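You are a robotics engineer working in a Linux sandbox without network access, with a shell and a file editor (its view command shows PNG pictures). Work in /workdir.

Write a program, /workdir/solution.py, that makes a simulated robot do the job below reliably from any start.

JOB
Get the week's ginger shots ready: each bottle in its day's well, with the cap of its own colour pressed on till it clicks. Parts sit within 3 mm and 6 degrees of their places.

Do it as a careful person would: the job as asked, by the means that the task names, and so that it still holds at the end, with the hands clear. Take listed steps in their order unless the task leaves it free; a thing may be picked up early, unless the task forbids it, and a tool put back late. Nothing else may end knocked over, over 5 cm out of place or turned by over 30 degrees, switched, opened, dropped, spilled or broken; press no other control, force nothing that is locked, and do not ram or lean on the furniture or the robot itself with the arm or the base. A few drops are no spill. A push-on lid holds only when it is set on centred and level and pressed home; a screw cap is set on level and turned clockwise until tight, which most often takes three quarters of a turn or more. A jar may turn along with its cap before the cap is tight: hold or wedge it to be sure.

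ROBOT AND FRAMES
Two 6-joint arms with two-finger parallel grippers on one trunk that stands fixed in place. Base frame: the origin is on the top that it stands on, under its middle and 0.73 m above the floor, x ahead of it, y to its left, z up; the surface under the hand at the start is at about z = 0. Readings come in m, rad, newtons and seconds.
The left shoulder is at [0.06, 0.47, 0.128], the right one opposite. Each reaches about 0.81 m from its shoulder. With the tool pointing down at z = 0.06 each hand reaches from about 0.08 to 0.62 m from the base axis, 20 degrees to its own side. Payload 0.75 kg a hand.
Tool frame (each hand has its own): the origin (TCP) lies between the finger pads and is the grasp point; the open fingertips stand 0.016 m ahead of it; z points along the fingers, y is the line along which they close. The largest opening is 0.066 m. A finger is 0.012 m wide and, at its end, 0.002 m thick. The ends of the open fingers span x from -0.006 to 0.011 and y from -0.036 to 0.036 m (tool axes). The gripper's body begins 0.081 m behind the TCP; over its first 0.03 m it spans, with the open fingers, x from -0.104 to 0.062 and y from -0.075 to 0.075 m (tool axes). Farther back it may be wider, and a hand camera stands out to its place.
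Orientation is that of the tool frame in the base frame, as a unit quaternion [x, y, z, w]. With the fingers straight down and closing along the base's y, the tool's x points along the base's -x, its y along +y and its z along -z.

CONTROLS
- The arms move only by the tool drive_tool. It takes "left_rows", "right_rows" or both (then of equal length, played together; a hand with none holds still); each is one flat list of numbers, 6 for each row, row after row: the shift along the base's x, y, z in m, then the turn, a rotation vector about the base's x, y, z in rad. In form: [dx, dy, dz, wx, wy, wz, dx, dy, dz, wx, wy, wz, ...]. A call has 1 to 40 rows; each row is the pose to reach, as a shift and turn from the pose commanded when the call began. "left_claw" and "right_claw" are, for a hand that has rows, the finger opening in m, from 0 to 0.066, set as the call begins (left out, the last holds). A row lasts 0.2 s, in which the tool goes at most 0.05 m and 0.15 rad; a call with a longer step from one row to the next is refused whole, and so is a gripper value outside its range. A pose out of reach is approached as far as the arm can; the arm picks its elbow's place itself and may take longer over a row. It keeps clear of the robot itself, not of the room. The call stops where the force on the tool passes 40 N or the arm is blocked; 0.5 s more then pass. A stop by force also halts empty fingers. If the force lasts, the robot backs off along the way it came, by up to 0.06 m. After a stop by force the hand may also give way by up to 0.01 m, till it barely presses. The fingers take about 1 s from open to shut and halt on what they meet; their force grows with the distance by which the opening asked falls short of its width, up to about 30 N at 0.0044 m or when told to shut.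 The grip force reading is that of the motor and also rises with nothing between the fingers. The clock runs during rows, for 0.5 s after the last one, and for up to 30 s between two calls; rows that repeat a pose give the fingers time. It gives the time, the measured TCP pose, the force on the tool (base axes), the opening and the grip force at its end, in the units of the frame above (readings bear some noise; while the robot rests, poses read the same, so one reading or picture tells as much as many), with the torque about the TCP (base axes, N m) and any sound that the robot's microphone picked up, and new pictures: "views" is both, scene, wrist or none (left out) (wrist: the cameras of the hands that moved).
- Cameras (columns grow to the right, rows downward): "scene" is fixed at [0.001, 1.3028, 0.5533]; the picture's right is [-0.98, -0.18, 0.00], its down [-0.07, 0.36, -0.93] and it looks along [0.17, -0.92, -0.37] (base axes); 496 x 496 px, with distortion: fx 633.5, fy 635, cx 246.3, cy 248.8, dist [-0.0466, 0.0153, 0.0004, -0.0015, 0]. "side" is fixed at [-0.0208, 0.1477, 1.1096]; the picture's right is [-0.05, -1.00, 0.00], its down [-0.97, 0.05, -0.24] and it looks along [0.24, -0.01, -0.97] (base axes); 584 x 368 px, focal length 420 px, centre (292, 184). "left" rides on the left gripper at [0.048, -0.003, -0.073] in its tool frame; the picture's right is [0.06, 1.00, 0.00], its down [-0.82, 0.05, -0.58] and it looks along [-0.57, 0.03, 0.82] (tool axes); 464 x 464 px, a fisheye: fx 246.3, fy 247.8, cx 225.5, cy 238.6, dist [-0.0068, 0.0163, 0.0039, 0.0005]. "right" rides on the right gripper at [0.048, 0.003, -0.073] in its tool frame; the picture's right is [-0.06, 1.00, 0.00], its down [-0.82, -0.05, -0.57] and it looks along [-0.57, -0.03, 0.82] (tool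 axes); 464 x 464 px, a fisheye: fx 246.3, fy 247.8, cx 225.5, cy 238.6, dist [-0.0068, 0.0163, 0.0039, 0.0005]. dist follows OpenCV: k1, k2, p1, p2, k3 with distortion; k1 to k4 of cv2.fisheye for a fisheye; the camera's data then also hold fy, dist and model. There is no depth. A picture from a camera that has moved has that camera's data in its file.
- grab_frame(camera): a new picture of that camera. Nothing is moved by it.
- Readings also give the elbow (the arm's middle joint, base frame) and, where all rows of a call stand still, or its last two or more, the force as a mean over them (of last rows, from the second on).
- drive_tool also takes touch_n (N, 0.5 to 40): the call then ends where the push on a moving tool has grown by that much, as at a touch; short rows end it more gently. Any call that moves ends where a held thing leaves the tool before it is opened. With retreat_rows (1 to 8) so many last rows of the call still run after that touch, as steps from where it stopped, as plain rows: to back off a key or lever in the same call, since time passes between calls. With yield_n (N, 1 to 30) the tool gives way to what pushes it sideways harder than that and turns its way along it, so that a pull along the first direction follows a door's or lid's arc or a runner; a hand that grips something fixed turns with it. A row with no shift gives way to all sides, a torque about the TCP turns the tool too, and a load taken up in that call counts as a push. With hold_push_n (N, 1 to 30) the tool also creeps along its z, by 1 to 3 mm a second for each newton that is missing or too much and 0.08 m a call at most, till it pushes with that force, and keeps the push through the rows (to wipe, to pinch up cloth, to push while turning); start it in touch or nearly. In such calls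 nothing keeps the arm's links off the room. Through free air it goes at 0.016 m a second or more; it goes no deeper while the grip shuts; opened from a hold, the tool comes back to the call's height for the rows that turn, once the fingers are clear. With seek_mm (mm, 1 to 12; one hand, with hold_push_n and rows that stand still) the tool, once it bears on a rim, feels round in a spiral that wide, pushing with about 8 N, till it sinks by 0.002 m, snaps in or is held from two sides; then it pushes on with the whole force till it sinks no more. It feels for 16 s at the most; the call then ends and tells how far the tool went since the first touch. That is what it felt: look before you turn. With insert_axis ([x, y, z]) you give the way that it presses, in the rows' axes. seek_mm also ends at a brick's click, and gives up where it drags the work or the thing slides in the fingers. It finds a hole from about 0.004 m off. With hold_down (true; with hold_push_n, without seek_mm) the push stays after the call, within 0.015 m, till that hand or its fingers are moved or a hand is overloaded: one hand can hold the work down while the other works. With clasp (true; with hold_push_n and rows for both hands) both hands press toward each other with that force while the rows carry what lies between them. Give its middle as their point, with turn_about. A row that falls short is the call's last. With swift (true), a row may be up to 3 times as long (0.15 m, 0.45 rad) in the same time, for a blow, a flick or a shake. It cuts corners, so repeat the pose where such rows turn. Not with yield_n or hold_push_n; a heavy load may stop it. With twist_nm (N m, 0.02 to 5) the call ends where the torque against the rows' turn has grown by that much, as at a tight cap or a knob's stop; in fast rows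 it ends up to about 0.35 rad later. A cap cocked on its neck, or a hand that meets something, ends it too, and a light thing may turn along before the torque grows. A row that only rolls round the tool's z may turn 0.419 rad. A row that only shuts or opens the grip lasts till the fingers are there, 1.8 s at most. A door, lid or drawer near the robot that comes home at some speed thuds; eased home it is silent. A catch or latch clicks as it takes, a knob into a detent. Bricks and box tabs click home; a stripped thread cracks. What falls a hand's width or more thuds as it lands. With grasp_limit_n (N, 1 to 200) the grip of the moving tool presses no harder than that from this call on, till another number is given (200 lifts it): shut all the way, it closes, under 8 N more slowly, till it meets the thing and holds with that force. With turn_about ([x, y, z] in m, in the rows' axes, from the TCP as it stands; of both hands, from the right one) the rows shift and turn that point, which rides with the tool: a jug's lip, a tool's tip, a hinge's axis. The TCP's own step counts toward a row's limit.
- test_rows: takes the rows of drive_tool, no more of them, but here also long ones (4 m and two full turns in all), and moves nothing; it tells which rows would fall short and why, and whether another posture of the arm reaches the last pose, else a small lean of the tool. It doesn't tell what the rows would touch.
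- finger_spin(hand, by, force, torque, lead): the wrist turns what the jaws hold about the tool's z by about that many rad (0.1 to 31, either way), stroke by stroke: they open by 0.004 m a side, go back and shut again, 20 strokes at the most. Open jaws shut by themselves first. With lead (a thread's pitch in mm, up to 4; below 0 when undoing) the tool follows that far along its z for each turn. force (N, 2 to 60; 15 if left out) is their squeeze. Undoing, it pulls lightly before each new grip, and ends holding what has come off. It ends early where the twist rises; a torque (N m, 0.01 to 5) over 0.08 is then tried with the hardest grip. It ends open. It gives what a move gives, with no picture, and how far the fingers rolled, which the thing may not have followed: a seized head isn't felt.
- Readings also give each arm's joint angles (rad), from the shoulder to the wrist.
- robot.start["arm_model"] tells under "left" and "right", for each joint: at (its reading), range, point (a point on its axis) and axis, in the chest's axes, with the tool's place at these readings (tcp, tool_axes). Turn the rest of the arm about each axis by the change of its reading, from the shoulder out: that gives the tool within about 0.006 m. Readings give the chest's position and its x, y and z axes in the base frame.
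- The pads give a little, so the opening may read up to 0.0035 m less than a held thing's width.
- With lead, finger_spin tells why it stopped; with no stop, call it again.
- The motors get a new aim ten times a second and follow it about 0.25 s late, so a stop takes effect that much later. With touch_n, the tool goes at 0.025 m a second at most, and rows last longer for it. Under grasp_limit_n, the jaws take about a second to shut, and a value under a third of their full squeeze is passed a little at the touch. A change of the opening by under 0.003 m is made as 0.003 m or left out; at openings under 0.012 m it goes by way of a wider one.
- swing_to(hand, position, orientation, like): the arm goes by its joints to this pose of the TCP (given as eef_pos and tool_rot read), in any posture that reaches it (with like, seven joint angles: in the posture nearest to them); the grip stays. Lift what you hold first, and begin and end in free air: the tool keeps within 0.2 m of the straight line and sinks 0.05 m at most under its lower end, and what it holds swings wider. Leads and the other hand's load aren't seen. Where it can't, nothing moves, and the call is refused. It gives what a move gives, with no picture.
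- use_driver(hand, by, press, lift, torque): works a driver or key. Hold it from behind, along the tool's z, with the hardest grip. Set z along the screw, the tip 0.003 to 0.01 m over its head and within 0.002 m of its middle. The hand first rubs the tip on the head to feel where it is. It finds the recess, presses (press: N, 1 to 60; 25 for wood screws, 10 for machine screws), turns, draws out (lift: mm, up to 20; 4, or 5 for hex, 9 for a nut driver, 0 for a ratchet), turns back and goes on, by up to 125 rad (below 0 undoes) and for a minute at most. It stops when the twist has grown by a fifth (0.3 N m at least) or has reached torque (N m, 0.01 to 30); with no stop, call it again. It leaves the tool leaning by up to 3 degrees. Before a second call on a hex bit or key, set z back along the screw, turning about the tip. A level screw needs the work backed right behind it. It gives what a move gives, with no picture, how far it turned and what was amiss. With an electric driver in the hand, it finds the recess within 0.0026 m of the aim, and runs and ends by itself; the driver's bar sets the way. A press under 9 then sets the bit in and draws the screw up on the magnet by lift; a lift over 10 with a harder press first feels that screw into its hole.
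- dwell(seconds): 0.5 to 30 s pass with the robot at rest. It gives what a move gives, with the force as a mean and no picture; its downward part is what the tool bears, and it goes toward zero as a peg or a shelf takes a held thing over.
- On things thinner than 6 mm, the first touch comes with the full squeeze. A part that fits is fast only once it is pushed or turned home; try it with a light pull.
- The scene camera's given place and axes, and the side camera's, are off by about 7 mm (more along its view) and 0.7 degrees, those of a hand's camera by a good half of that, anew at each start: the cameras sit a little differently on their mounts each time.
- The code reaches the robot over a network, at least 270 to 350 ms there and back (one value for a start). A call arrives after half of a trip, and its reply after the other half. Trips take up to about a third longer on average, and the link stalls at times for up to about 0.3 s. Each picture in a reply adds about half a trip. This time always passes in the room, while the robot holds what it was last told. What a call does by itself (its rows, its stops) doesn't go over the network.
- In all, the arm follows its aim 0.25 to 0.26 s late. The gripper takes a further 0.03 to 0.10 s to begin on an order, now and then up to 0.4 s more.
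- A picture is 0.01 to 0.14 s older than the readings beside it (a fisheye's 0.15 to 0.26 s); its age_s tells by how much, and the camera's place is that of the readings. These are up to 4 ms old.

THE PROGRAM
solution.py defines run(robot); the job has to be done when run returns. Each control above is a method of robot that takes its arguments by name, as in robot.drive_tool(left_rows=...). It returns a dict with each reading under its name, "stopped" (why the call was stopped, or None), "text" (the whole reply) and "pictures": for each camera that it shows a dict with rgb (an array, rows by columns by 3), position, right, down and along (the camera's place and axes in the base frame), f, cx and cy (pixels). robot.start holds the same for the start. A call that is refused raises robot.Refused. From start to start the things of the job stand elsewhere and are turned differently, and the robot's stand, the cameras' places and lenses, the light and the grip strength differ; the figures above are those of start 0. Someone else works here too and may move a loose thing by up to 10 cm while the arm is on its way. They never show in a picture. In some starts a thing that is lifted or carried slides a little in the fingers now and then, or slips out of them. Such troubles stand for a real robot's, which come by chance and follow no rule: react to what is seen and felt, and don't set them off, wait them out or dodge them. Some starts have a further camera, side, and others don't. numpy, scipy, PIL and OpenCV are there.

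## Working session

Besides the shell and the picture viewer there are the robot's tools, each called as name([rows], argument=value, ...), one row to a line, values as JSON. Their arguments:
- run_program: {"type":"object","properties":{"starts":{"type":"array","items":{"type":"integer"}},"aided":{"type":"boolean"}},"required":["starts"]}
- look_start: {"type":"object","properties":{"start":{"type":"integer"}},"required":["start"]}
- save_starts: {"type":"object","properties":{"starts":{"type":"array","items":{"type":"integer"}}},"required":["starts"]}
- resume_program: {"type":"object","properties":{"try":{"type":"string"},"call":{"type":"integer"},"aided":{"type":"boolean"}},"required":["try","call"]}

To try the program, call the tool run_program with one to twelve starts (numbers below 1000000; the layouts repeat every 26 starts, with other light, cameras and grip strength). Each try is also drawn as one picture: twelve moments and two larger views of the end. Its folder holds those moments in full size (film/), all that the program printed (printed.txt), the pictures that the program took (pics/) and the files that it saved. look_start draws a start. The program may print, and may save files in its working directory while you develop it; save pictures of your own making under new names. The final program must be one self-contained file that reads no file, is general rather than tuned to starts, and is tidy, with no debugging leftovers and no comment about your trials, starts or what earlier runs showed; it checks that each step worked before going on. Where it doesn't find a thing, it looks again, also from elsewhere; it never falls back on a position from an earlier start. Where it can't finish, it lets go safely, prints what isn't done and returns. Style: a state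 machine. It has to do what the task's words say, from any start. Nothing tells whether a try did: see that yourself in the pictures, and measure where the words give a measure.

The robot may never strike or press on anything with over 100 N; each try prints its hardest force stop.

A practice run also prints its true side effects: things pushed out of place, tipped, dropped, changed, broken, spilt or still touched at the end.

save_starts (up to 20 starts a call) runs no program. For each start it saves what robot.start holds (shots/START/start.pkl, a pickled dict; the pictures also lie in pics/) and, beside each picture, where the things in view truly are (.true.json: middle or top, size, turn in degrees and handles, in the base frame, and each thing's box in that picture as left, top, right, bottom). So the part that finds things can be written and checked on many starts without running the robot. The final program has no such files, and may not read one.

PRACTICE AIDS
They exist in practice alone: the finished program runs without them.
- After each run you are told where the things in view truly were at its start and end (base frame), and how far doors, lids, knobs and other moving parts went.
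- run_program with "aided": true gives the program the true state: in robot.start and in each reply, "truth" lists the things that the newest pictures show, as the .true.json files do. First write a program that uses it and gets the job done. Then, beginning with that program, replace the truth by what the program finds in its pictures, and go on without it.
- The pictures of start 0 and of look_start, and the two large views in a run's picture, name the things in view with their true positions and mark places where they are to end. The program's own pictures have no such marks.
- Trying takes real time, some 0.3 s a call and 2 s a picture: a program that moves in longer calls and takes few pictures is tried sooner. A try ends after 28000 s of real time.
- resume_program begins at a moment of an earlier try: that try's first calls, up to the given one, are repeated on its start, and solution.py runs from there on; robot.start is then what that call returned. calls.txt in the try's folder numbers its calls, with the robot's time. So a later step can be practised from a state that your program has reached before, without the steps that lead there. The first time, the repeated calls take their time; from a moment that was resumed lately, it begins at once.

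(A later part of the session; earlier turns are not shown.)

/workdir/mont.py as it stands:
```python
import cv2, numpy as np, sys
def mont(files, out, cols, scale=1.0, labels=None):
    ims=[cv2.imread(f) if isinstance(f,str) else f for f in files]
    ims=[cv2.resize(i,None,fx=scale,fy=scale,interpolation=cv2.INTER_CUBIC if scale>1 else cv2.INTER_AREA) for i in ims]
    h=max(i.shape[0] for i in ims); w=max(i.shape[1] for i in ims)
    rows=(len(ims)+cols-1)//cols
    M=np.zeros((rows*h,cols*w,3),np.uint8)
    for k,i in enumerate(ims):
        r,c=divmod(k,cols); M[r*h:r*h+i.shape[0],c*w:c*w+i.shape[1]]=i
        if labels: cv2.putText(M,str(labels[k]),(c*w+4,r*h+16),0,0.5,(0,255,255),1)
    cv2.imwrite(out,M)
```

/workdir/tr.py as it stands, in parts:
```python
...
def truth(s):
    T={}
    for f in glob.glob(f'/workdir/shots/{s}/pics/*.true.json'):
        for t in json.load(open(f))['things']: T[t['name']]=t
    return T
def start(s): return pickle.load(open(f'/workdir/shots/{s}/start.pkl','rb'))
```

View /workdir/v/a.png

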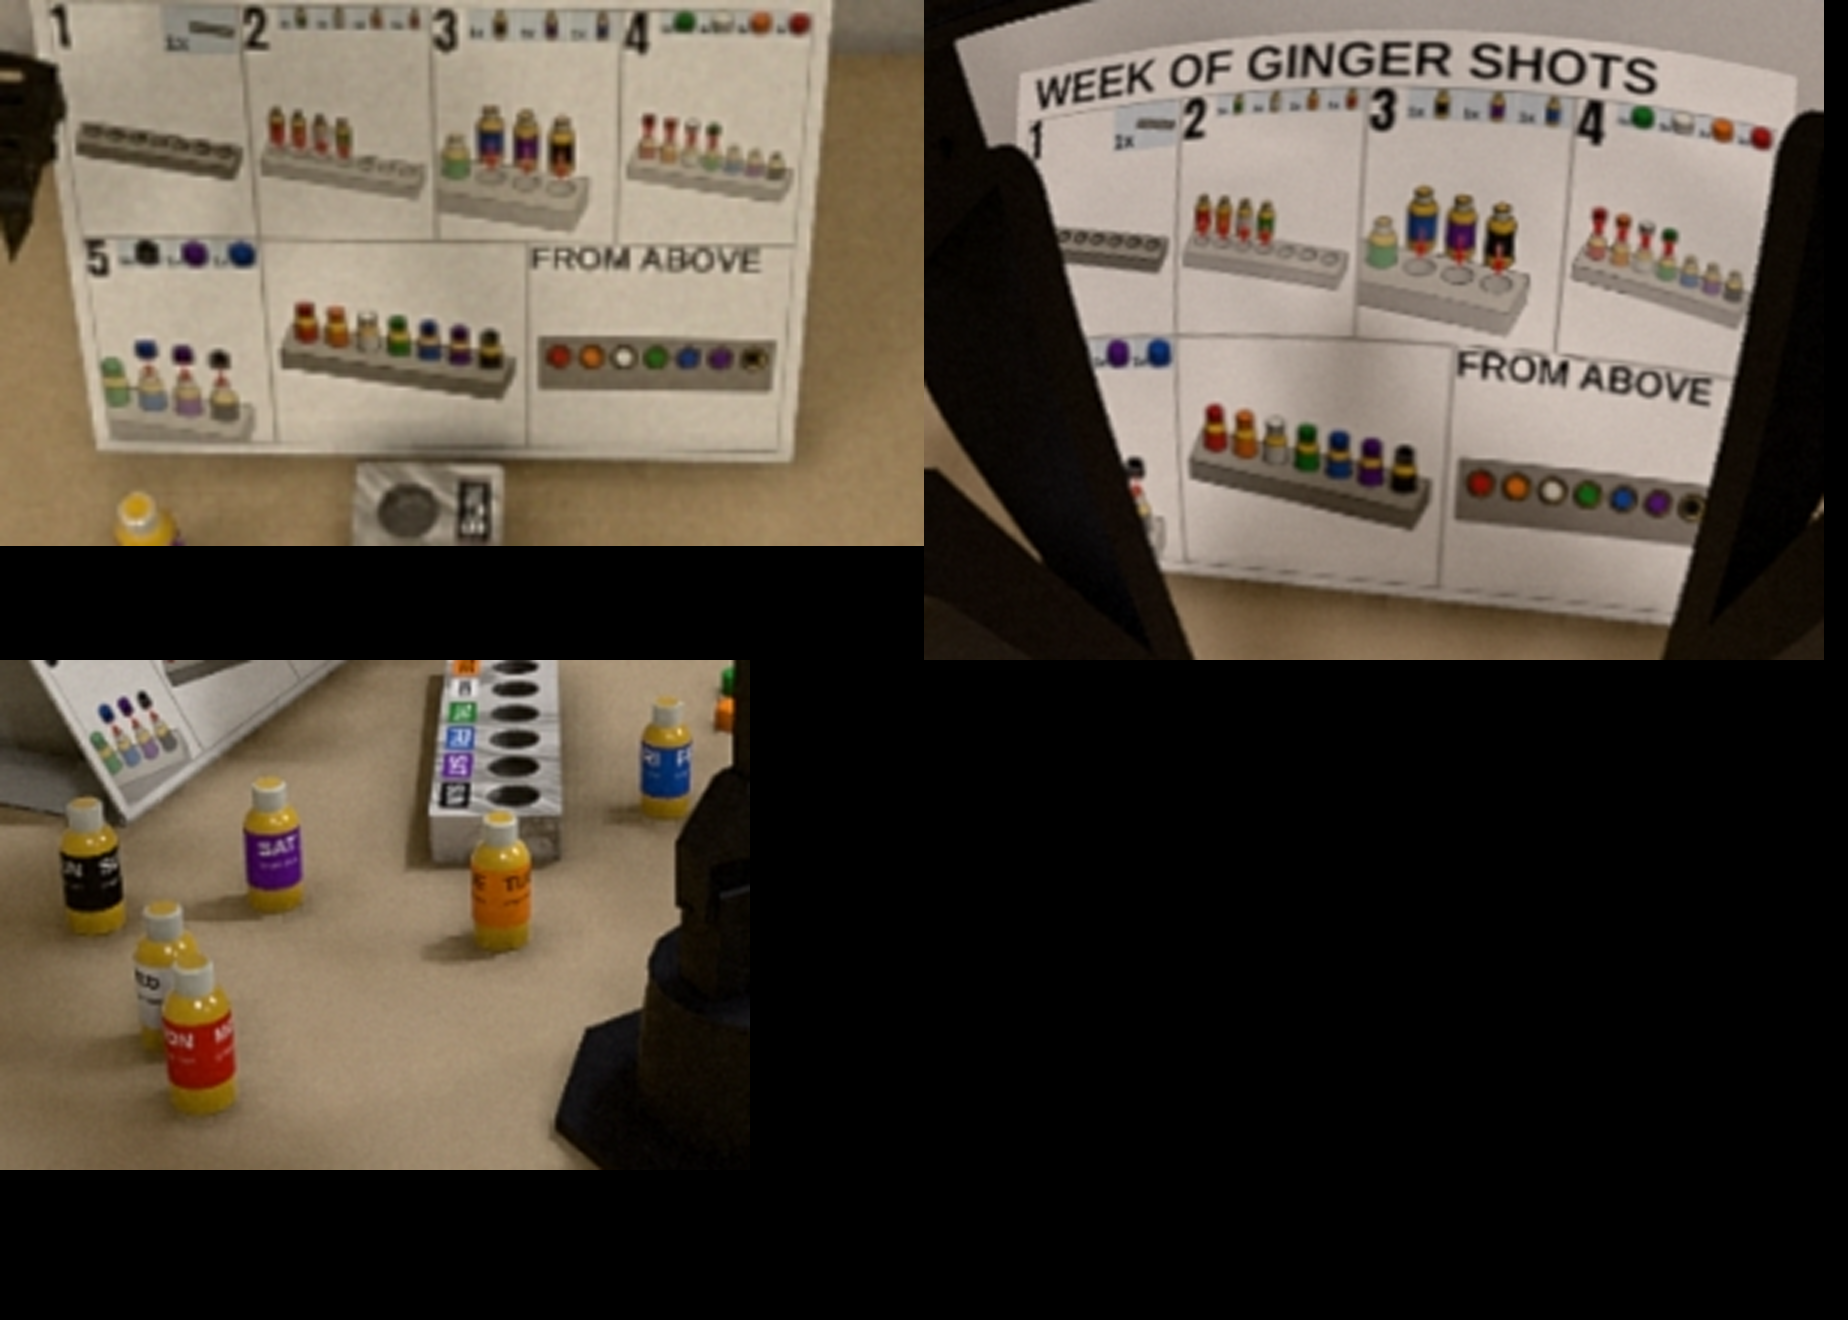

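```bash
cd /workdir; cat > devlib.py <<'E'
import numpy as np, pickle, os
from scipy.spatial.transform import Rotation as Rot
def rv(v): return Rot.from_rotvec(v).as_matrix()
DOWN=np.diag([-1.,1,-1])
def tool(yaw,pitch=0):
    "yaw: heading the camera looks to; pitch>0 leans the fingers ahead"
    return rv([0,0,yaw])@rv([0,-pitch,0])@DOWN
class Dev:
    def __init__(s,robot):
        s.r=robot; s.last=robot.start; s.log=[]; s.truth={}
        s.note('start',robot.start)
        s.cmd={h:s.pose(h) for h in('left','right')}
    def note(s,tag,r):
        for t in (r.get('truth') or []):
            if isinstance(t,dict): s.truth[t['name']]=t
        s.log.append(dict(tag=tag,r=r,cmd=dict(getattr(s,'cmd',{}))))
        if 'left_eef_pos' in r: s.last=r
    def pose(s,h): return np.array(s.last[h+'_eef_pos']),Rot.from_quat(s.last[h+'_tool_rot']).as_matrix()
    def go(s,h,p,R=None,tag='',step=.03,hold=1,**kw):
        p0,R0=s.cmd[h]; R=R0 if R is None else R; p=np.array(p,float)
        d=p-p0; w=Rot.from_matrix(R@R0.T).as_rotvec()
        n=int(max(1,np.ceil(np.linalg.norm(d)/step),np.ceil(np.linalg.norm(w)/.13)))
        rows=[np.r_[d,w]*(i+1)/n for i in range(n)]+[np.r_[d,w]]*hold
        if 'claw' in kw: kw[h+'_claw']=kw.pop('claw')
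        r=s.r.drive_tool(**{h+'_rows':[float(x) for x in np.ravel(rows)]},**kw)
        s.cmd[h]=(p,R); s.note(tag,r)
        pm,Rm=s.pose(h)
        print(tag,h,'t',r['clock'],'cmd',p.round(4),'err',((pm-p)*1e3).round(1),np.degrees(Rot.from_matrix(Rm@R.T).as_rotvec()).round(2),'F',r[h+'_force'],'op',r[h+'_opening'],r[h+'_finger_force'],r['stopped'],[l for l in r['text'].split('\n') if not l.startswith(('left_','right_','chest','clock'))])
        return r
    def save(s): pickle.dump(s.log,open('log.pkl','wb'))
E
cat > solution.py <<'E'
import sys, os
sys.path.insert(0,'/workdir')
print(os.getcwd(), os.path.exists('/workdir/devlib.py'))
E
cat devlib.py >> solution.py; cat >> solution.py <<'E'
def run(robot):
    d=Dev(robot)
    print(type(robot.start.get('truth')), str(robot.start.get('truth'))[:300])
    T=d.truth
    h='left'
    for i,(p,yaw) in enumerate([((.25,.12,.25),0),((.25,.12,.17),0),((.27,.1,.12),0.2),((.27,.1,.08),.2),((.27,.1,.15),.2),((.27,.12,.15),-.8),((.27,.14,.15),-1.4),((.25,.2,.2),-.8)]):
        if i==0: d.go('right',(.3,-.35,.3),tool(0),tag='park')
        r=d.go(h,p,tool(yaw),tag='look%d'%i,views='wrist')
    print(r['text'])
    b=np.array(T['orange shot bottle']['centre'])
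    for z in(.2,.15,.12):
        d.go(h,(b[0],b[1],z),tool(0),tag='b',views='wrist')
    for k in range(6):
        d.go(h,d.cmd[h][0]+[.001,0,0],tag='sx')
    for k in range(6):
        d.go(h,d.cmd[h][0]+[-.001,0,0],tag='sx')
    for k in range(5):
        d.go(h,d.cmd[h][0]+[0,.001,0],tag='sy')
    for k in range(5):
        d.go(h,d.cmd[h][0]+[0,-.001,0],tag='sy')
    for k in range(5):
        d.go(h,d.cmd[h][0]+[0,0,.001],tag='sz')
    for c in (.04,.02,0):
        d.go(h,(b[0],b[1],.15),tag='claw',claw=c,hold=4,views='wrist')
    d.go(h,(.3,.35,.3),tool(0),tag='park',claw=.066)
    h='right'
    b=np.array(T['purple bottle cap']['centre'])
    for z in(.2,.12,.06):
        d.go(h,(b[0],b[1],z),tool(0),tag='c',views='wrist')
    d.go(h,(b[0],b[1],.2),tool(0),tag='c',views='both')
    r=robot.grab_frame(camera='right'); print(r.keys(), r['text'])
    d.save()
E
```

```text
(no output)
```

run_program(starts=[0], aided=true)

```text
start 0: the program ran to its end; ended at 77 s after 48 calls; force stops 0; side effects: none; picture: runs/003_start0/film.png
truly, at the start (base frame, m): marble shot stand middle [0.293, 0.055, 0.018], turned 102.0 degrees; red shot bottle middle [0.347, 0.518, 0.041], turned -88.0 degrees; orange shot bottle middle [0.232, 0.323, 0.041], turned -119.0 degrees; white shot bottle middle [0.383, 0.467, 0.041], turned -93.0 degrees; green shot bottle middle [0.05, 0.104, 0.041], turned 137.0 degrees; blue shot bottle middle [0.162, 0.122, 0.041], turned -106.0 degrees; purple shot bottle middle [0.381, 0.302, 0.041], turned 93.0 degrees; black shot bottle middle [0.479, 0.351, 0.041], turned -94.0 degrees; red bottle cap middle [0.477, -0.279, 0.009], turned 66.0 degrees; orange bottle cap middle [0.131, -0.039, 0.009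], turned -95.0 degrees; white bottle cap middle [0.061, -0.076, 0.009], turned -147.0 degrees; green bottle cap middle [0.135, -0.109, 0.009], turned -166.0 degrees; blue bottle cap middle [0.255, -0.377, 0.009], turned -96.0 degrees; purple bottle cap middle [0.303, -0.283, 0.009], turned 38.0 degrees; black bottle cap middle [0.266, -0.219, 0.009], turned -1.0 degrees; leaflet middle [0.577, -0.003, 0.133], turned -99.0 degrees
truly, at the end (base frame, m): marble shot stand middle [0.293, 0.055, 0.018], turned 102.0 degrees; red shot bottle middle [0.347, 0.518, 0.041], turned -88.0 degrees; orange shot bottle middle [0.232, 0.323, 0.041], turned -119.0 degrees; white shot bottle middle [0.383, 0.467, 0.041], turned -93.0 degrees; green shot bottle middle [0.05, 0.104, 0.041], turned 137.0 degrees; blue shot bottle middle [0.162, 0.122, 0.041], turned -106.0 degrees; purple shot bottle middle [0.381, 0.302, 0.041], turned 93.0 degrees; black shot bottle middle [0.479, 0.351, 0.041], turned -94.0 degrees; red bottle cap middle [0.477, -0.279, 0.009], turned 66.0 degrees; orange bottle cap middle [0.131, -0.039, 0.009], turned -95.0 degrees; white bottle cap middle [0.061, -0.076, 0.009], turned -147.0 degrees; green bottle cap middle [0.135, -0.109, 0.009], turned -166.0 degrees; blue bottle cap middle [0.255, -0.377, 0.009], turned -96.0 degrees; purple bottle cap middle [0.303, -0.283, 0.009], turned 38.0 degrees; black bottle cap middle [0.266, -0.219, 0.009], turned -1.0 degrees; lid middle [0.64, -0.48, 0.107], turned -78.0 degrees
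-2.269]"]
sz left t 54.1 cmd [0.232 0.323 0.121] err [-2.8  4.3  1.6] [-0.23  0.23  0.  ] F [-0.8, 1.4, -1.2] op 0.0659 0.1 None ["left joints allow a turn about the tool's z of: [3.665, -2.269]"]
sz left t 55.3 cmd [0.232 0.323 0.122] err [-2.8  4.2  0.8] [-0.23  0.11  0.  ] F [-1.2, 2.9, -1.3] op 0.0659 0.0 None ["left joints allow a turn about the tool's z of: [3.665, -2.269]"]
sz left t 56.6 cmd [0.232 0.323 0.123] err [-3.3  4.6 -0.1] [-0.11  0.34  0.  ] F [-1.0, 2.8, -3.5] op 0.0659 0.1 None ["left joints allow a turn about the tool's z of: [3.665, -2.269]"]
sz left t 57.8 cmd [0.232 0.323 0.124] err [-3.6  5.4 -0.8] [0.11 0.46 0.  ] F [-0.9, 1.0, -2.9] op 0.0659 0.1 None ["left joints allow a turn about the tool's z of: [3.665, -2.269]"]
sz left t 59.1 cmd [0.232 0.323 0.125] err [-3.4  4.9 -0.6] [0.   0.46 0.  ] F [0.3, 2.2, -3.7] op 0.0659 0.1 None ["left joints allow a turn about the tool's z of: [3.665, -2.269]"]
claw left t 60.9 cmd [0.232 0.323 0.15 ] err [-3.2  4.5 -2.3] [0.23 0.57 0.  ] F [0.0, 0.2, -2.9] op 0.04 0.0 None ["left joints allow a turn about the tool's z of: [3.665, -2.269]"]
claw left t 63.2 cmd [0.232 0.323 0.15 ] err [-3.2  4.1 -1.6] [0.11 0.46 0.  ] F [0.3, -1.6, -3.1] op 0.02 0.2 None ["left joints allow a turn about the tool's z of: [3.665, -2.269]"]
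claw left t 65.5 cmd [0.232 0.323 0.15 ] err [-2.8  4.  -1.2] [0.   0.34 0.  ] F [-1.2, 2.1, -2.5] op 0.0 23.3 None ["left joints allow a turn about the tool's z of: [3.665, -2.269]"]
park left t 67.8 cmd [0.3  0.35 0.3 ] err [-1.2  0.4 -0.8] [-0.23  0.   -0.23] F [-4.4, 0.0, -5.4] op 0.0659 0.1 None ["left joints allow a turn about the tool's z of: [3.491, -2.443]"]
c right t 69.9 cmd [ 0.303 -0.283  0.2  ] err [-1.8 -4.6  8.6] [ 1.15 -0.34  0.  ] F [1.1, -0.3, 3.1] op 0.0659 0.0 None ["right joints allow a turn about the tool's z of: [2.269, -3.665]"]
c right t 71.7 cmd [ 0.303 -0.283  0.12 ] err [-1.7 -3.2  8.8] [ 1.15 -0.46 -0.23] F [1.6, -0.2, 2.2] op 0.0659 0.0 None ["right joints allow a turn about the tool's z of: [2.269, -3.665]"]
c right t 73.3 cmd [ 0.303 -0.283  0.06 ] err [-0.7 -2.8 10.8] [ 1.03 -0.34 -0.34] F [0.6, -0.5, 2.8] op 0.0659 0.2 None ["right joints allow a turn about the tool's z of: [2.269, -3.665]"]
c right t 75.6 cmd [ 0.303 -0.283  0.2  ] err [-2.7 -3.3  0.7] [0.11 1.03 0.11] F [0.0, -1.0, -4.2] op 0.0659 0.0 None ["right joints allow a turn about the tool's z of: [2.269, -3.665]"]
dict_keys(['stopped', 'text', 'taken', 'truth', 'pictures']) taken
```

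```bash
cd /workdir; ls runs/003_start0 runs/003_start0/pics | head -70 | tr '\n' ' '; sed 's/\["[a-z]* joints allow.*//' runs/003_start0/printed.txt | cut -c1-220; python3 -c "
from mont import *; import glob
f=sorted(glob.glob('runs/003_start0/pics/*_left.png'))+sorted(glob.glob('runs/003_start0/pics/*_right.png')); print(f)
mont(f[:20],'v/a.png',5,0.85,[x[-13:-4] for x in f])"
```

```text
runs/003_start0: calls.txt film film.png log.pkl pics printed.txt solution.py  runs/003_start0/pics: 000_left.json 000_left.png 000_right.json 000_right.png 000_scene.json 000_scene.png 000_side.json 000_side.png 002_left.json 002_left.png 003_left.json 003_left.png 005_left.json 005_left.png 006_left.json 006_left.png 007_left.json 007_left.png 009_left.json 009_left.png 010_left.json 010_left.png 012_left.json 012_left.png 013_left.json 013_left.png 014_left.json 014_left.png 016_left.json 016_left.png 050_left.json 050_left.png 051_left.json 051_left.png 053_left.json 053_left.png 055_right.json 055_right.png 057_right.json 057_right.png 058_right.json 058_right.png 059_right.json 059_right.png 059_scene.json 059_scene.png 060_right.json 060_right.png /workdir/runs/003_start0 True
<class 'list'> [{'name': 'marble shot stand', 'centre': [0.293, 0.055, 0.018], 'size': [0.35, 0.086, 0.036], 'yaw': 102.0, 'tilt': 0, 'foot_top_z': [0.0, 0.036]}, {'name': 'red shot bottle', 'centre': [0.347, 0.518, 0.04
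park right t 3.1 cmd [ 0.3  -0.35  0.3 ] err [-0.3  0.9  4.9] [0.57 0.23 0.11] F [4.2, 3.1, 3.1] op 0.0659 0.1 None 
look0 left t 5.0 cmd [0.25 0.12 0.25] err [-0.3  1.4  3.8] [-0.46 -0.34  0.  ] F [1.8, -0.8, 2.2] op 0.0659 0.1 None 
look1 left t 6.7 cmd [0.25 0.12 0.17] err [-1.1  1.6  3.7] [-0.46 -0.34 -0.11] F [0.6, -0.5, 2.9] op 0.0659 0.1 None 
look2 left t 8.4 cmd [0.27 0.1  0.12] err [-4.9  1.1  1. ] [ 0.36 -0.19 -0.9 ] F [-1.9, 3.2, 0.1] op 0.0659 0.0 None 
look3 left t 10.0 cmd [0.27 0.1  0.08] err [-3.8 -0.4  3.7] [-0.18 -0.48 -0.9 ] F [0.6, -0.7, 2.6] op 0.0659 0.1 None 
look4 left t 11.9 cmd [0.27 0.1  0.15] err [ -3.6   2.5 -10.9] [ 1.36  0.25 -0.55] F [0.2, -0.3, -4.3] op 0.0659 0.1 None 
look5 left t 14.7 cmd [0.27 0.12 0.15] err [-1.5 -0.6 -5.2] [0.31 0.74 0.19] F [3.3, -7.5, 0.2] op 0.0659 0.1 None 
look6 left t 16.9 cmd [0.27 0.14 0.15] err [-2.3 -0.4 -4.6] [0.52 1.51 0.12] F [3.9, -7.2, 0.5] op 0.0659 0.0 None 
look7 left t 19.1 cmd [0.25 0.2  0.2 ] err [-0.1 -0.7 -1. ] [ 0.06  0.72 -0.68] F [4.3, -6.2, 2.0] op 0.0659 0.1 None 
clock: 19.1
left_eef_pos: [0.2499, 0.1993, 0.199]
left_tool_rot: [0.395, 0.919, -0.002, -0.006]
left_force: [4.3, -6.2, 2.0]
left_ft_torque: [-0.15, -0.04, -0.07]
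left_opening: 0.0659
left_finger_force: 0.1
left_joint angles: [0.953, -0.084, 0.0, 1.765, 0.009, 1.47, 0.141]
left_elbow: [0.08, 0.442, 0.4319]
right_eef_pos: [0.2987, -0.3503, 0.3045]
right_tool_rot: [0.0, 1.0, 0.006, -0.003]
right_force: [2.5, 2.2, 0.9]
right_ft_torque: [-0.02, 0.0, -0.07]
right_opening: 0.0659
right_finger_force: 0.1
right_joint angles: [0.454, -0.276, 0.0, 1.606, 0.014, 1.812, 0.456]
right_elbow: [0.038, -0.4811, 0.433]
left joints allow a turn about the tool's z of: [3.142, -2.793]
chest position: [0.0, -0.0, 0.1281]
chest axes: [[1.0, 0.0, 0.0], [0.0, 1.0, 0.0], [0.0, 0.0, 1.0]]
b left t 21.8 cmd [0.232 0.323 0.2  ] err [-1.2 -1.3  3.7] [-0.46  0.   -0.57] F [3.1, -4.6, 1.5] op 0.0659 0.1 None 
b left t 23.4 cmd [0.232 0.323 0.15 ] err [-2.5  0.   6.5] [-0.69 -0.34 -0.46] F [0.3, -0.2, 2.7] op 0.0659 0.1 None 
b left t 24.8 cmd [0.232 0.323 0.12 ] err [-2.8  0.6  6.2] [-0.69 -0.34 -0.34] F [1.1, -1.1, 2.9] op 0.0659 0.0 None 
sx left t 26.3 cmd [0.233 0.323 0.12 ] err [-3.5  0.7  4.7] [-0.46 -0.11 -0.23] F [-2.0, -0.2, 1.5] op 0.0659 0.0 None 
sx left t 27.5 cmd [0.234 0.323 0.12 ] err [-4.1  1.   4.4] [-0.46 -0.11 -0.23] F [-0.9, -0.5, 2.0] op 0.0659 0.1 None 
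sx left t 28.8 cmd [0.235 0.323 0.12 ] err [-4.   1.8  3.9] [-0.34 -0.11  0.  ] F [-2.3, -0.1, 1.1] op 0.0659 0.0 None 
sx left t 30.0 cmd [0.236 0.323 0.12 ] err [-4.1  1.8  2.6] [-0.34  0.    0.  ] F [-3.0, 1.0, 0.2] op 0.0659 0.0 None 
sx left t 31.5 cmd [0.237 0.323 0.12 ] err [-4.7  2.2  2.2] [-0.34  0.    0.  ] F [-2.5, 1.1, 0.4] op 0.0659 0.0 None 
sx left t 32.7 cmd [0.238 0.323 0.12 ] err [-5.6  2.1  2.1] [-0.34  0.11  0.  ] F [-3.6, 1.0, -1.2] op 0.0659 0.0 None 
sx left t 34.0 cmd [0.237 0.323 0.12 ] err [-4.5  2.   2.2] [-0.34  0.11  0.  ] F [-4.0, 1.6, -0.5] op 0.0659 0.0 None 
sx left t 35.2 cmd [0.236 0.323 0.12 ] err [-3.4  2.   2.3] [-0.34  0.11  0.  ] F [-0.5, -1.1, -0.4] op 0.0659 0.2 None 
sx left t 36.5 cmd [0.235 0.323 0.12 ] err [-2.3  2.   2.3] [-0.34  0.11  0.  ] F [1.0, -1.2, -0.1] op 0.0659 0.1 None 
sx left t 37.7 cmd [0.234 0.323 0.12 ] err [-1.3  2.   2.3] [-0.34  0.11  0.  ] F [2.2, -1.3, -0.5] op 0.0659 0.1 None 
sx left t 39.0 cmd [0.233 0.323 0.12 ] err [-1.3  2.5  3.5] [-0.34  0.11  0.  ] F [4.3, -1.3, 0.7] op 0.0659 0.1 None 
sx left t 40.2 cmd [0.232 0.323 0.12 ] err [-1.   2.   3.6] [-0.34  0.11  0.  ] F [3.3, -2.4, 0.0] op 0.0659 0.2 None 
sy left t 41.5 cmd [0.232 0.324 0.12 ] err [-1.4  1.4  3.2] [-0.34  0.11  0.  ] F [3.8, -3.5, 1.2] op 0.0659 0.0 None 
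sy left t 42.8 cmd [0.232 0.325 0.12 ] err [-1.8  0.6  3.4] [-0.34  0.    0.  ] F [3.5, -3.9, -0.2] op 0.0659 0.0 None 
sy left t 44.0 cmd [0.232 0.326 0.12 ] err [-2.3  0.4  3.4] [-0.34  0.    0.  ] F [3.2, -3.5, 1.2] op 0.0659 0.0 None 
sy left t 45.3 cmd [0.232 0.327 0.12 ] err [-2.   0.4  3.1] [-0.34  0.11  0.  ] F [3.4, -3.7, 1.0] op 0.0659 0.1 None 
sy left t 46.5 cmd [0.232 0.328 0.12 ] err [-1.6  0.7  2.8] [-0.34  0.11  0.  ] F [3.2, -4.4, 1.0] op 0.0659 0.0 None 
sy left t 47.8 cmd [0.232 0.327 0.12 ] err [-1.7  1.8  2.7] [-0.34  0.11  0.  ] F [2.0, -1.5, -0.8] op 0.0659 0.0 None 
sy left t 49.1 cmd [0.232 0.326 0.12 ] err [-1.7  2.8  2.7] [-0.34  0.11  0.  ] F [0.7, 0.9, 0.1] op 0.0659 0.0 None 
sy left t 50.3 cmd [0.232 0.325 0.12 ] err [-2.   3.3  2.8] [-0.34  0.11  0.  ] F [0.6, 1.5, -0.5] op 0.0659 0.1 None 
sy left t 51.6 cmd [0.232 0.324 0.12 ] err [-2.2  3.5  2.9] [-0.34  0.    0.  ] F [-0.3, 1.7, 0.7] op 0.0659 0.0 None 
sy left t 52.9 cmd [0.232 0.323 0.12 ] err [-2.1  4.4  2.6] [-0.34  0.    0.  ] F [-2.0, 2.0, -1.4] op 0.0659 0.1 None 
sz left t 54.1 cmd [0.232 0.323 0.121] err [-2.8  4.3  1.6] [-0.23  0.23  0.  ] F [-0.8, 1.4, -1.2] op 0.0659 0.1 None 
sz left t 55.3 cmd [0.232 0.323 0.122] err [-2.8  4.2  0.8] [-0.23  0.11  0.  ] F [-1.2, 2.9, -1.3] op 0.0659 0.0 None 
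sz left t 56.6 cmd [0.232 0.323 0.123] err [-3.3  4.6 -0.1] [-0.11  0.34  0.  ] F [-1.0, 2.8, -3.5] op 0.0659 0.1 None 
sz left t 57.8 cmd [0.232 0.323 0.124] err [-3.6  5.4 -0.8] [0.11 0.46 0.  ] F [-0.9, 1.0, -2.9] op 0.0659 0.1 None 
sz left t 59.1 cmd [0.232 0.323 0.125] err [-3.4  4.9 -0.6] [0.   0.46 0.  ] F [0.3, 2.2, -3.7] op 0.0659 0.1 None 
claw left t 60.9 cmd [0.232 0.323 0.15 ] err [-3.2  4.5 -2.3] [0.23 0.57 0.  ] F [0.0, 0.2, -2.9] op 0.04 0.0 None 
claw left t 63.2 cmd [0.232 0.323 0.15 ] err [-3.2  4.1 -1.6] [0.11 0.46 0.  ] F [0.3, -1.6, -3.1] op 0.02 0.2 None 
claw left t 65.5 cmd [0.232 0.323 0.15 ] err [-2.8  4.  -1.2] [0.   0.34 0.  ] F [-1.2, 2.1, -2.5] op 0.0 23.3 None 
park left t 67.8 cmd [0.3  0.35 0.3 ] err [-1.2  0.4 -0.8] [-0.23  0.   -0.23] F [-4.4, 0.0, -5.4] op 0.0659 0.1 None 
c right t 69.9 cmd [ 0.303 -0.283  0.2  ] err [-1.8 -4.6  8.6] [ 1.15 -0.34  0.  ] F [1.1, -0.3, 3.1] op 0.0659 0.0 None 
c right t 71.7 cmd [ 0.303 -0.283  0.12 ] err [-1.7 -3.2  8.8] [ 1.15 -0.46 -0.23] F [1.6, -0.2, 2.2] op 0.0659 0.0 None 
c right t 73.3 cmd [ 0.303 -0.283  0.06 ] err [-0.7 -2.8 10.8] [ 1.03 -0.34 -0.34] F [0.6, -0.5, 2.8] op 0.0659 0.2 None 
c right t 75.6 cmd [ 0.303 -0.283  0.2  ] err [-2.7 -3.3  0.7] [0.11 1.03 0.11] F [0.0, -1.0, -4.2] op 0.0659 0.0 None 
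dict_keys(['stopped', 'text', 'taken', 'truth', 'pictures']) taken
['runs/003_start0/pics/000_left.png', 'runs/003_start0/pics/002_left.png', 'runs/003_start0/pics/003_left.png', 'runs/003_start0/pics/005_left.png', 'runs/003_start0/pics/006_left.png', 'runs/003_start0/pics/007_left.png', 'runs/003_start0/pics/009_left.png', 'runs/003_start0/pics/010_left.png', 'runs/003_start0/pics/012_left.png', 'runs/003_start0/pics/013_left.png', 'runs/003_start0/pics/014_left.png', 'runs/003_start0/pics/016_left.png', 'runs/003_start0/pics/050_left.png', 'runs/003_start0/pics/051_left.png', 'runs/003_start0/pics/053_left.png', 'runs/003_start0/pics/000_right.png', 'runs/003_start0/pics/055_right.png', 'runs/003_start0/pics/057_right.png', 'runs/003_start0/pics/058_right.png', 'runs/003_start0/pics/059_right.png', 'runs/003_start0/pics/060_right.png']
```

View /workdir/v/a.png

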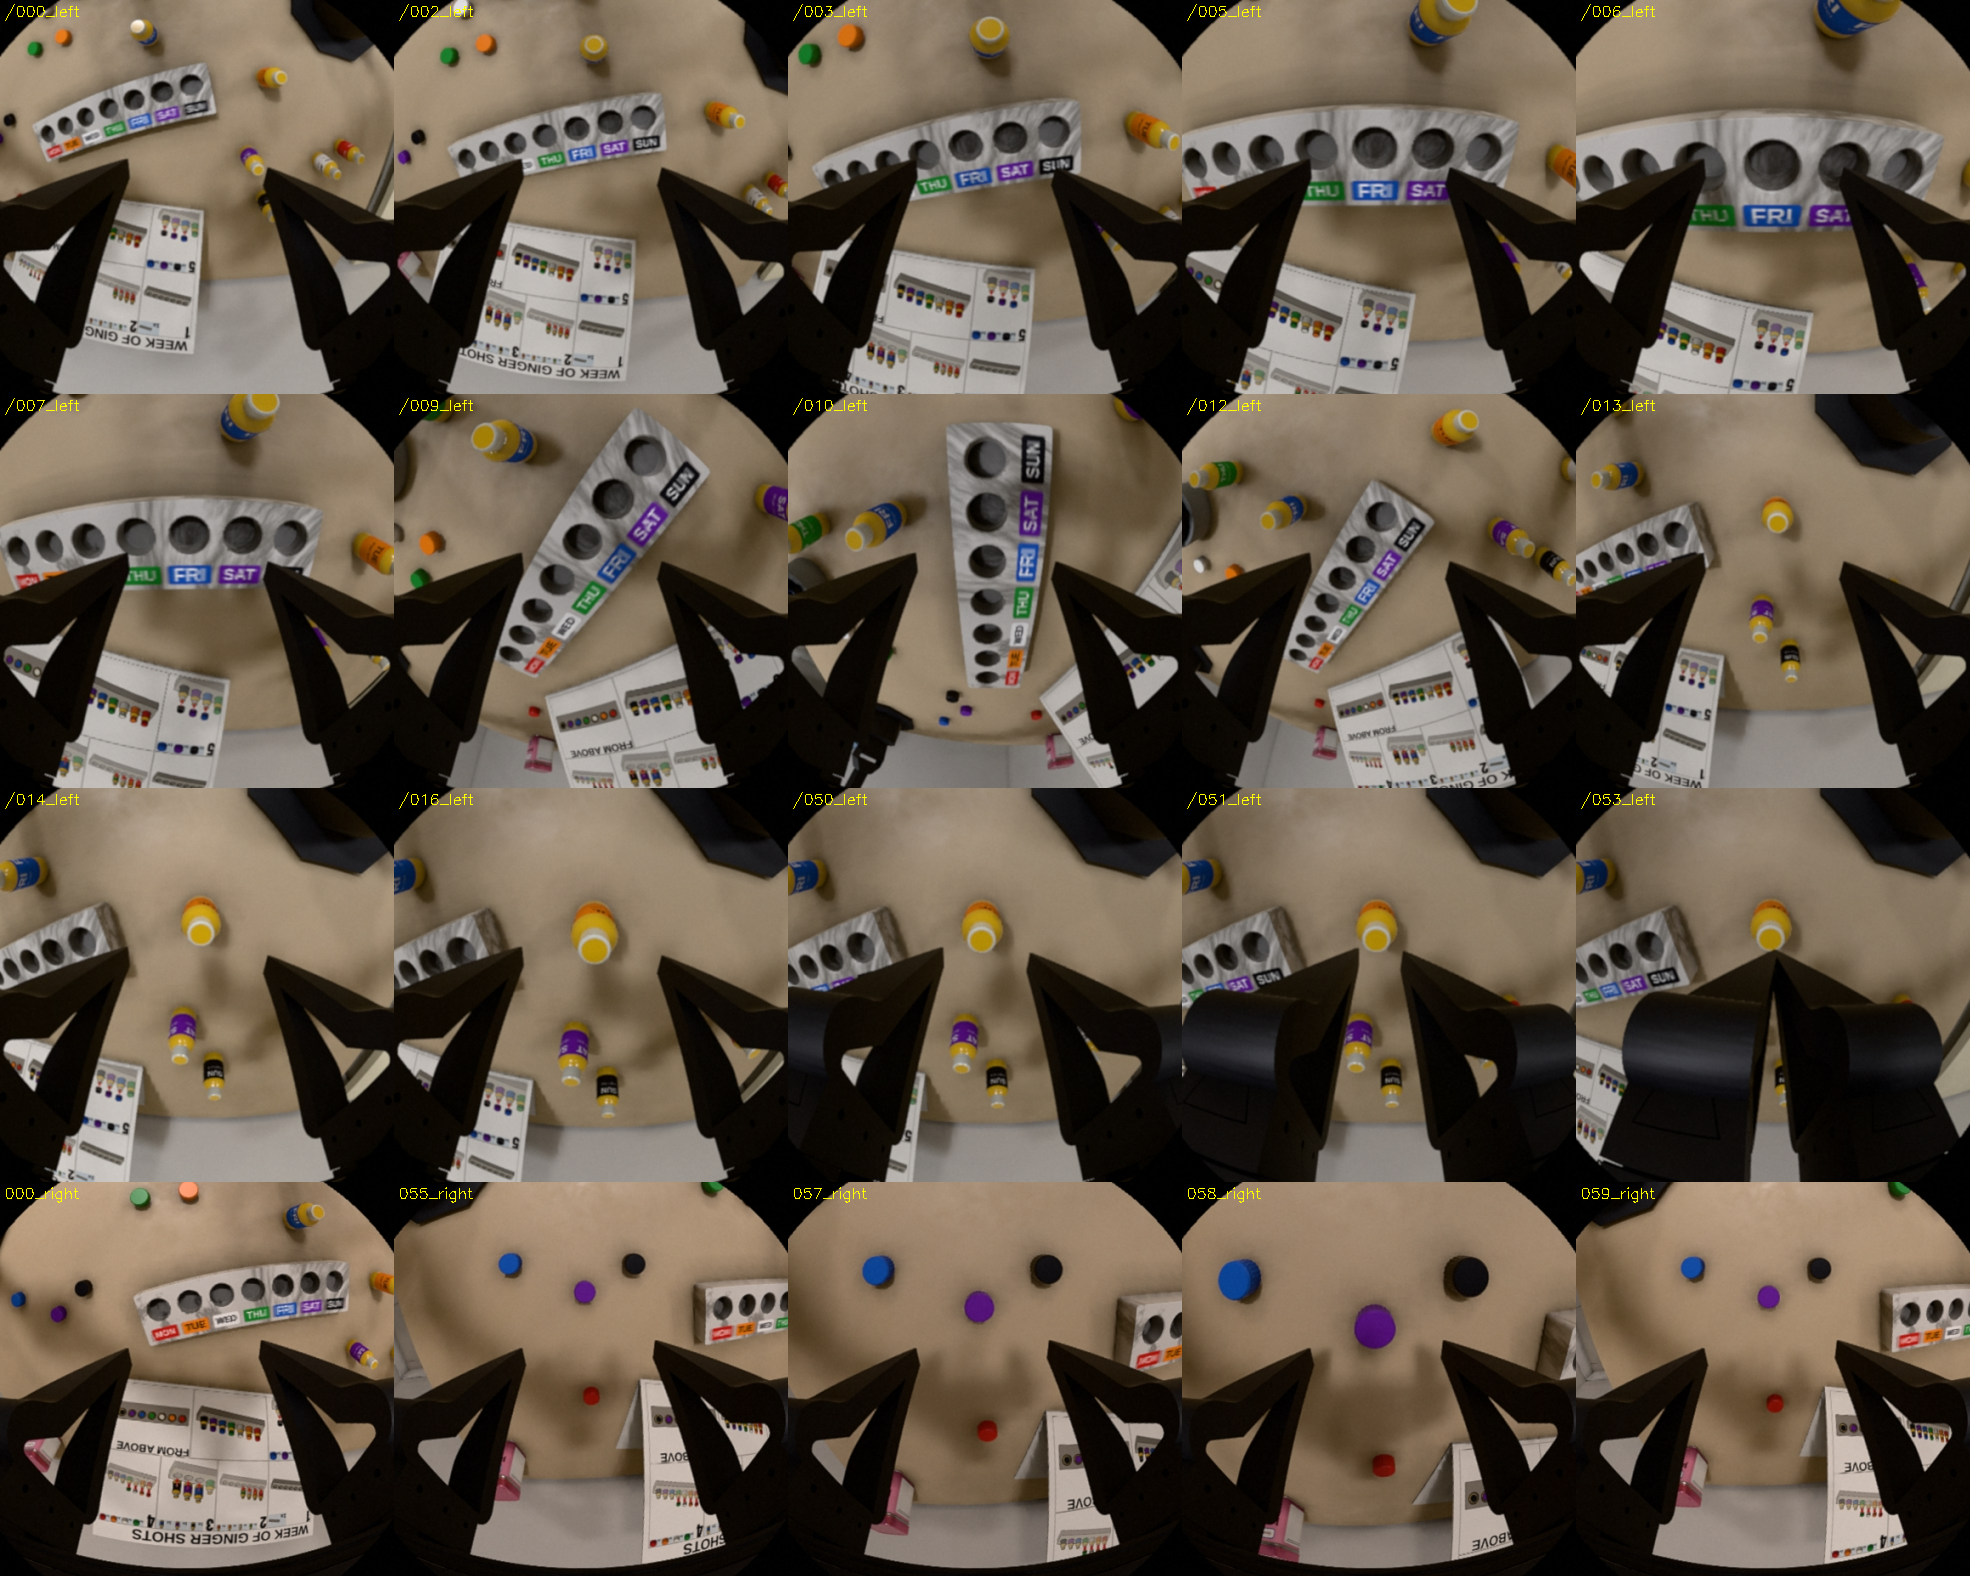

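```bash
cd /workdir; cat > camlib.py <<'E'
import numpy as np, cv2
from scipy.spatial.transform import Rotation as Rot
def rv(v): return Rot.from_rotvec(v).as_matrix()
class Cam:
    def __init__(s,pic,p=None,R=None):
        s.pic=pic; s.rgb=pic['rgb']
        s.p=np.array(pic['position'],float) if p is None else p
        if R is None:
            u,_,vt=np.linalg.svd(np.array([pic['right'],pic['down'],pic['along']],float).T); R=u@vt
        s.R=R; s.f=np.array([pic['f'],pic.get('fy',pic['f'])]); s.c=np.array([pic['cx'],pic['cy']])
        s.k=np.array(pic.get('dist',[0]*5),float); s.fish=pic.get('model')=='fisheye'
    def moved(s,dp,dw): return Cam(s.pic,s.p+dp,rv(dw)@s.R)
    def proj(s,P):
        X=(np.asarray(P,float)-s.p)@s.R; k=s.k
        if s.fish:
            r=np.hypot(X[...,0],X[...,1])+1e-12; t=np.arctan2(r,X[...,2]); t2=t*t
            return X[...,:2]*(t*(1+t2*(k[0]+t2*(k[1]+t2*(k[2]+t2*k[3]))))/r)[...,None]*s.f+s.c
        x,y=X[...,0]/X[...,2],X[...,1]/X[...,2]; r2=x*x+y*y; g=1+r2*(k[0]+r2*(k[1]+r2*k[4]))
        return np.stack([x*g+2*k[2]*x*y+k[3]*(r2+2*x*x),y*g+k[2]*(r2+2*y*y)+2*k[3]*x*y],-1)*s.f+s.c
    def ray(s,uv):
        d=(np.asarray(uv,float)-s.c)/s.f; k=s.k
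        td=np.linalg.norm(d,axis=-1)+1e-12; t=td.copy()
        for _ in range(6):
            t2=t*t; t=td/(1+t2*(k[0]+t2*(k[1]+t2*(k[2]+t2*k[3]))))
        return np.concatenate([d*(np.sin(t)/td)[...,None],np.cos(t)[...,None]],-1)@s.R.T
    def hit(s,uv,z):
        r=s.ray(uv); return s.p+r*((z-s.p[2])/r[...,2])[...,None]
    def warp(s,P):
        uv=s.proj(P).astype(np.float32); return cv2.remap(s.rgb,uv[...,0],uv[...,1],cv2.INTER_CUBIC)
E
python3 - <<'E'
import pickle; from camlib import *; from mont import mont
L=pickle.load(open('runs/003_start0/log.pkl','rb'))
a=np.radians(102);u=np.array([np.cos(a),np.sin(a),0]);v=np.array([-u[1],u[0],0])
U,V=np.meshgrid(np.arange(-.21,.21,.0005),np.arange(.07,-.07,-.0005))
P=np.array([.293,.055,.036])+U[...,None]*u+V[...,None]*v
ims=[]
for e in L[:10]:
    for n,p in e['r']['pictures'].items():
        im=Cam(p).warp(P)[...,::-1].copy(); cv2.rectangle(im,(70,54),(770,226),(0,0,255),1); cv2.putText(im,e['tag']+n,(5,20),0,.6,(0,255,255)); ims.append(im)
mont(ims,'v/a.png',2,1)
E
```

```text
(no output)
```

View /workdir/v/a.png

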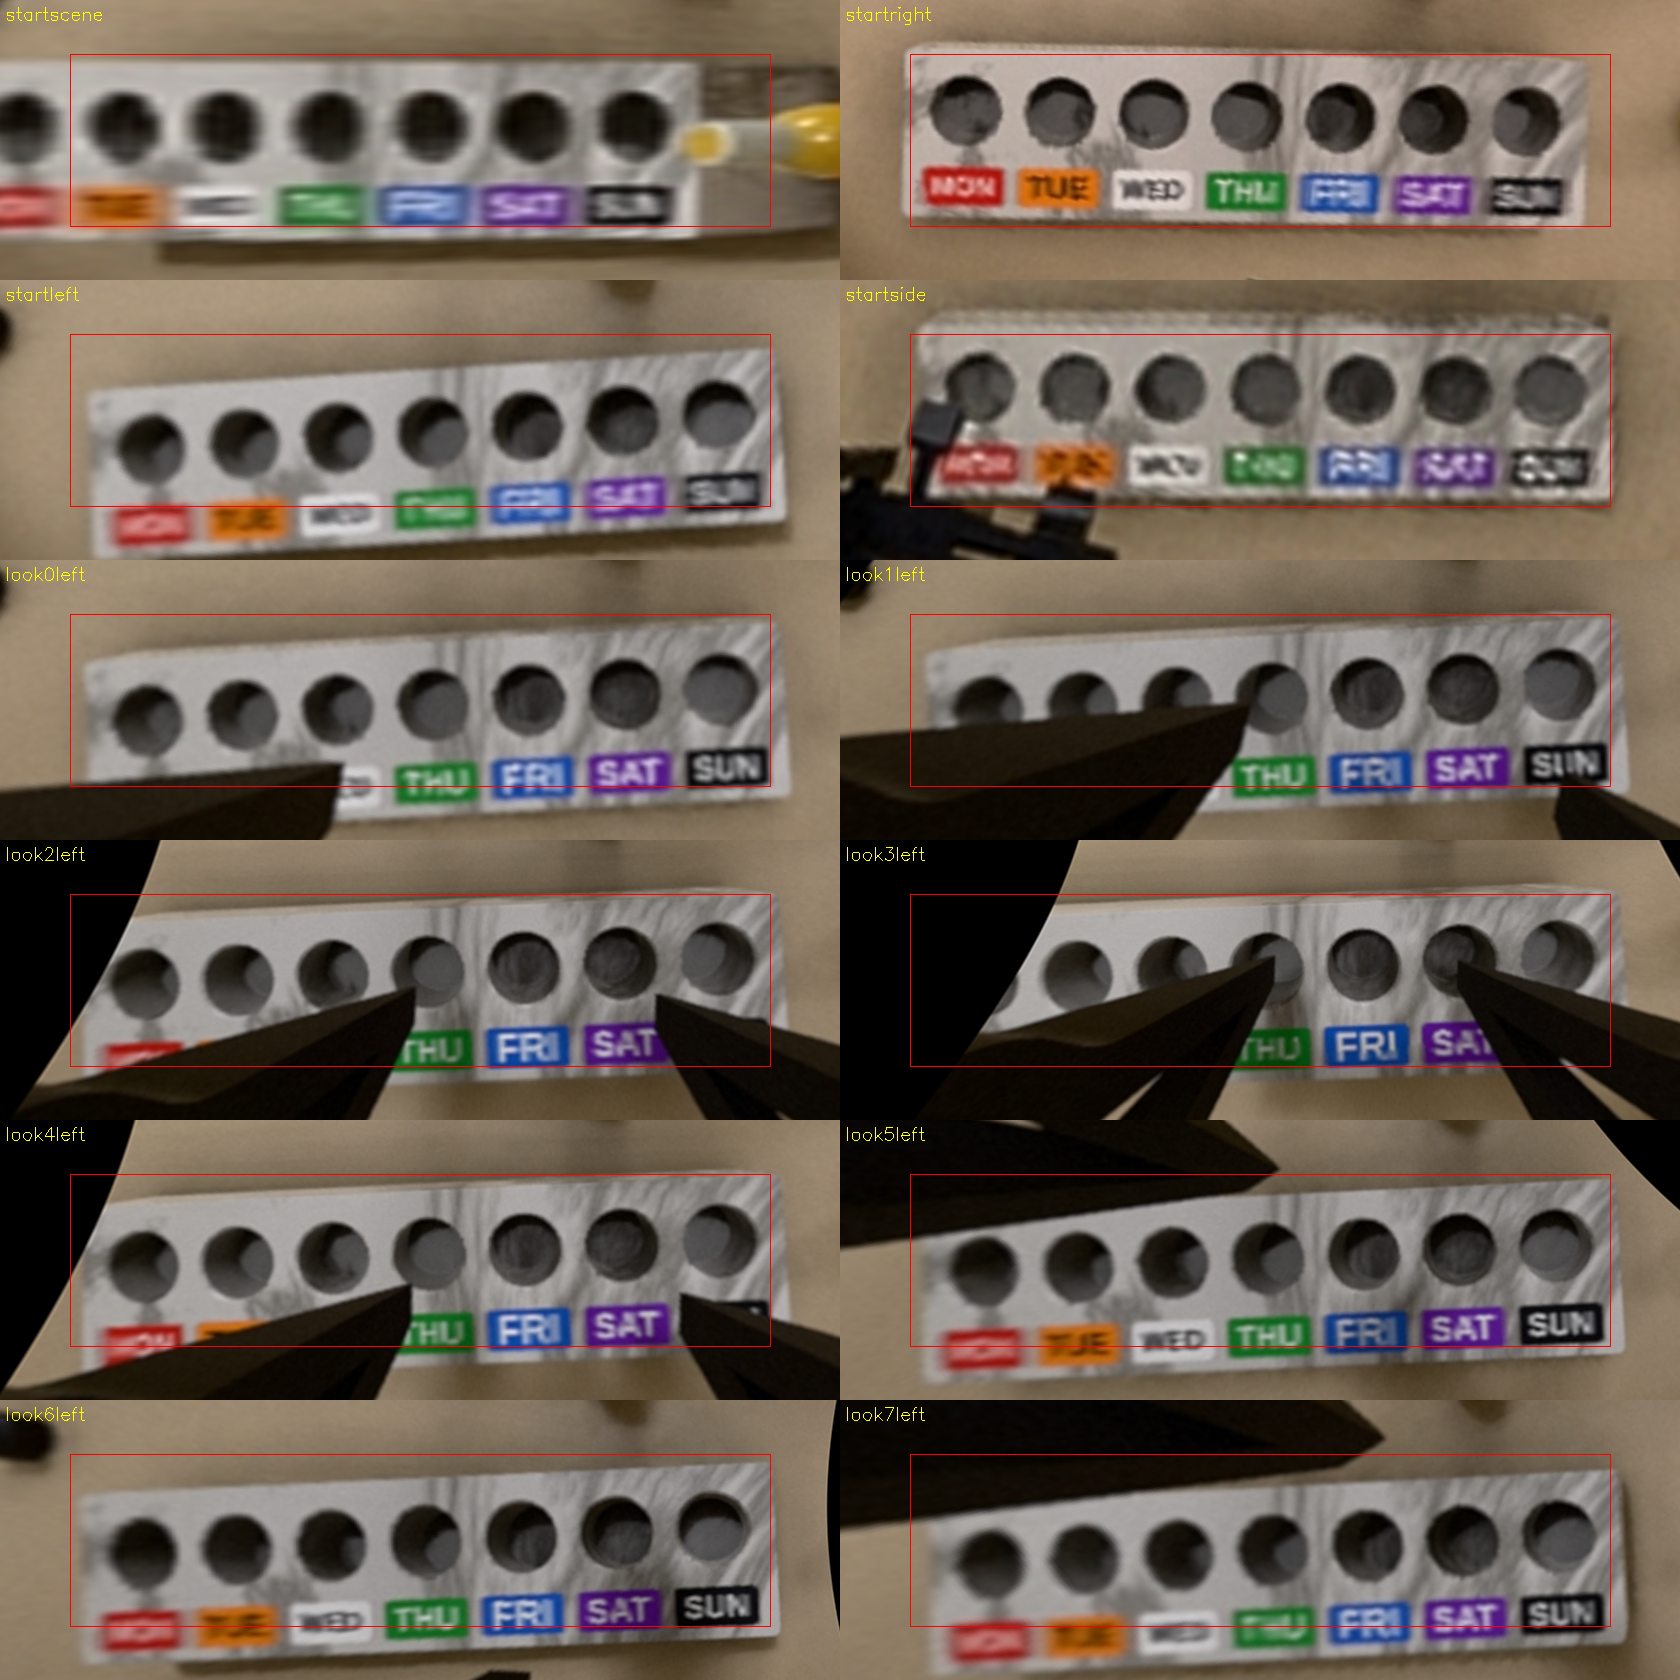

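```bash
cd /workdir; cat > solution.py <<'E'
import sys
sys.path.insert(0,'/workdir')
from devlib import *
def run(robot):
    d=Dev(robot); T=d.truth
    rng=np.random.default_rng(1)
    m=T['marble shot stand']; c=np.array(m['centre'])
    a=np.radians(m['yaw']); u=np.array([np.cos(a),np.sin(a),0])
    d.go('right',(.25,-.42,.3),tool(0),tag='park')
    for h,sg in(('left',1),('right',-1)):
        sh=np.array([.06,.47*sg,0]); n=0
        while n<22:
            z=rng.uniform(.14,.27)
            p=c+u*rng.uniform(-.2,.2)+np.r_[rng.uniform(-.1,.06,2),0]; p[2]=z
            r=np.linalg.norm((p-sh)[:2]); az=np.arctan2(*(p-sh)[1::-1])
            if r>np.sqrt(.59**2-(z+.072)**2) or p[0]<.17 or p[0]>.34: continue
            yaw=az+rng.uniform(-1.6,1.6)
            R=rv(np.r_[rng.normal(0,.06,2),0])@tool(yaw)
            d.go(h,p,R,tag='cal',views='wrist',step=.04); n+=1
        for k in range(3):
            r=robot.dwell(seconds=2); d.note('dwell',r); print(r[h+'_eef_pos'])
        d.go(h,(.25,.42*sg,.3),tool(0),tag='park')
    d.save()
E
```

```text
(no output)
```

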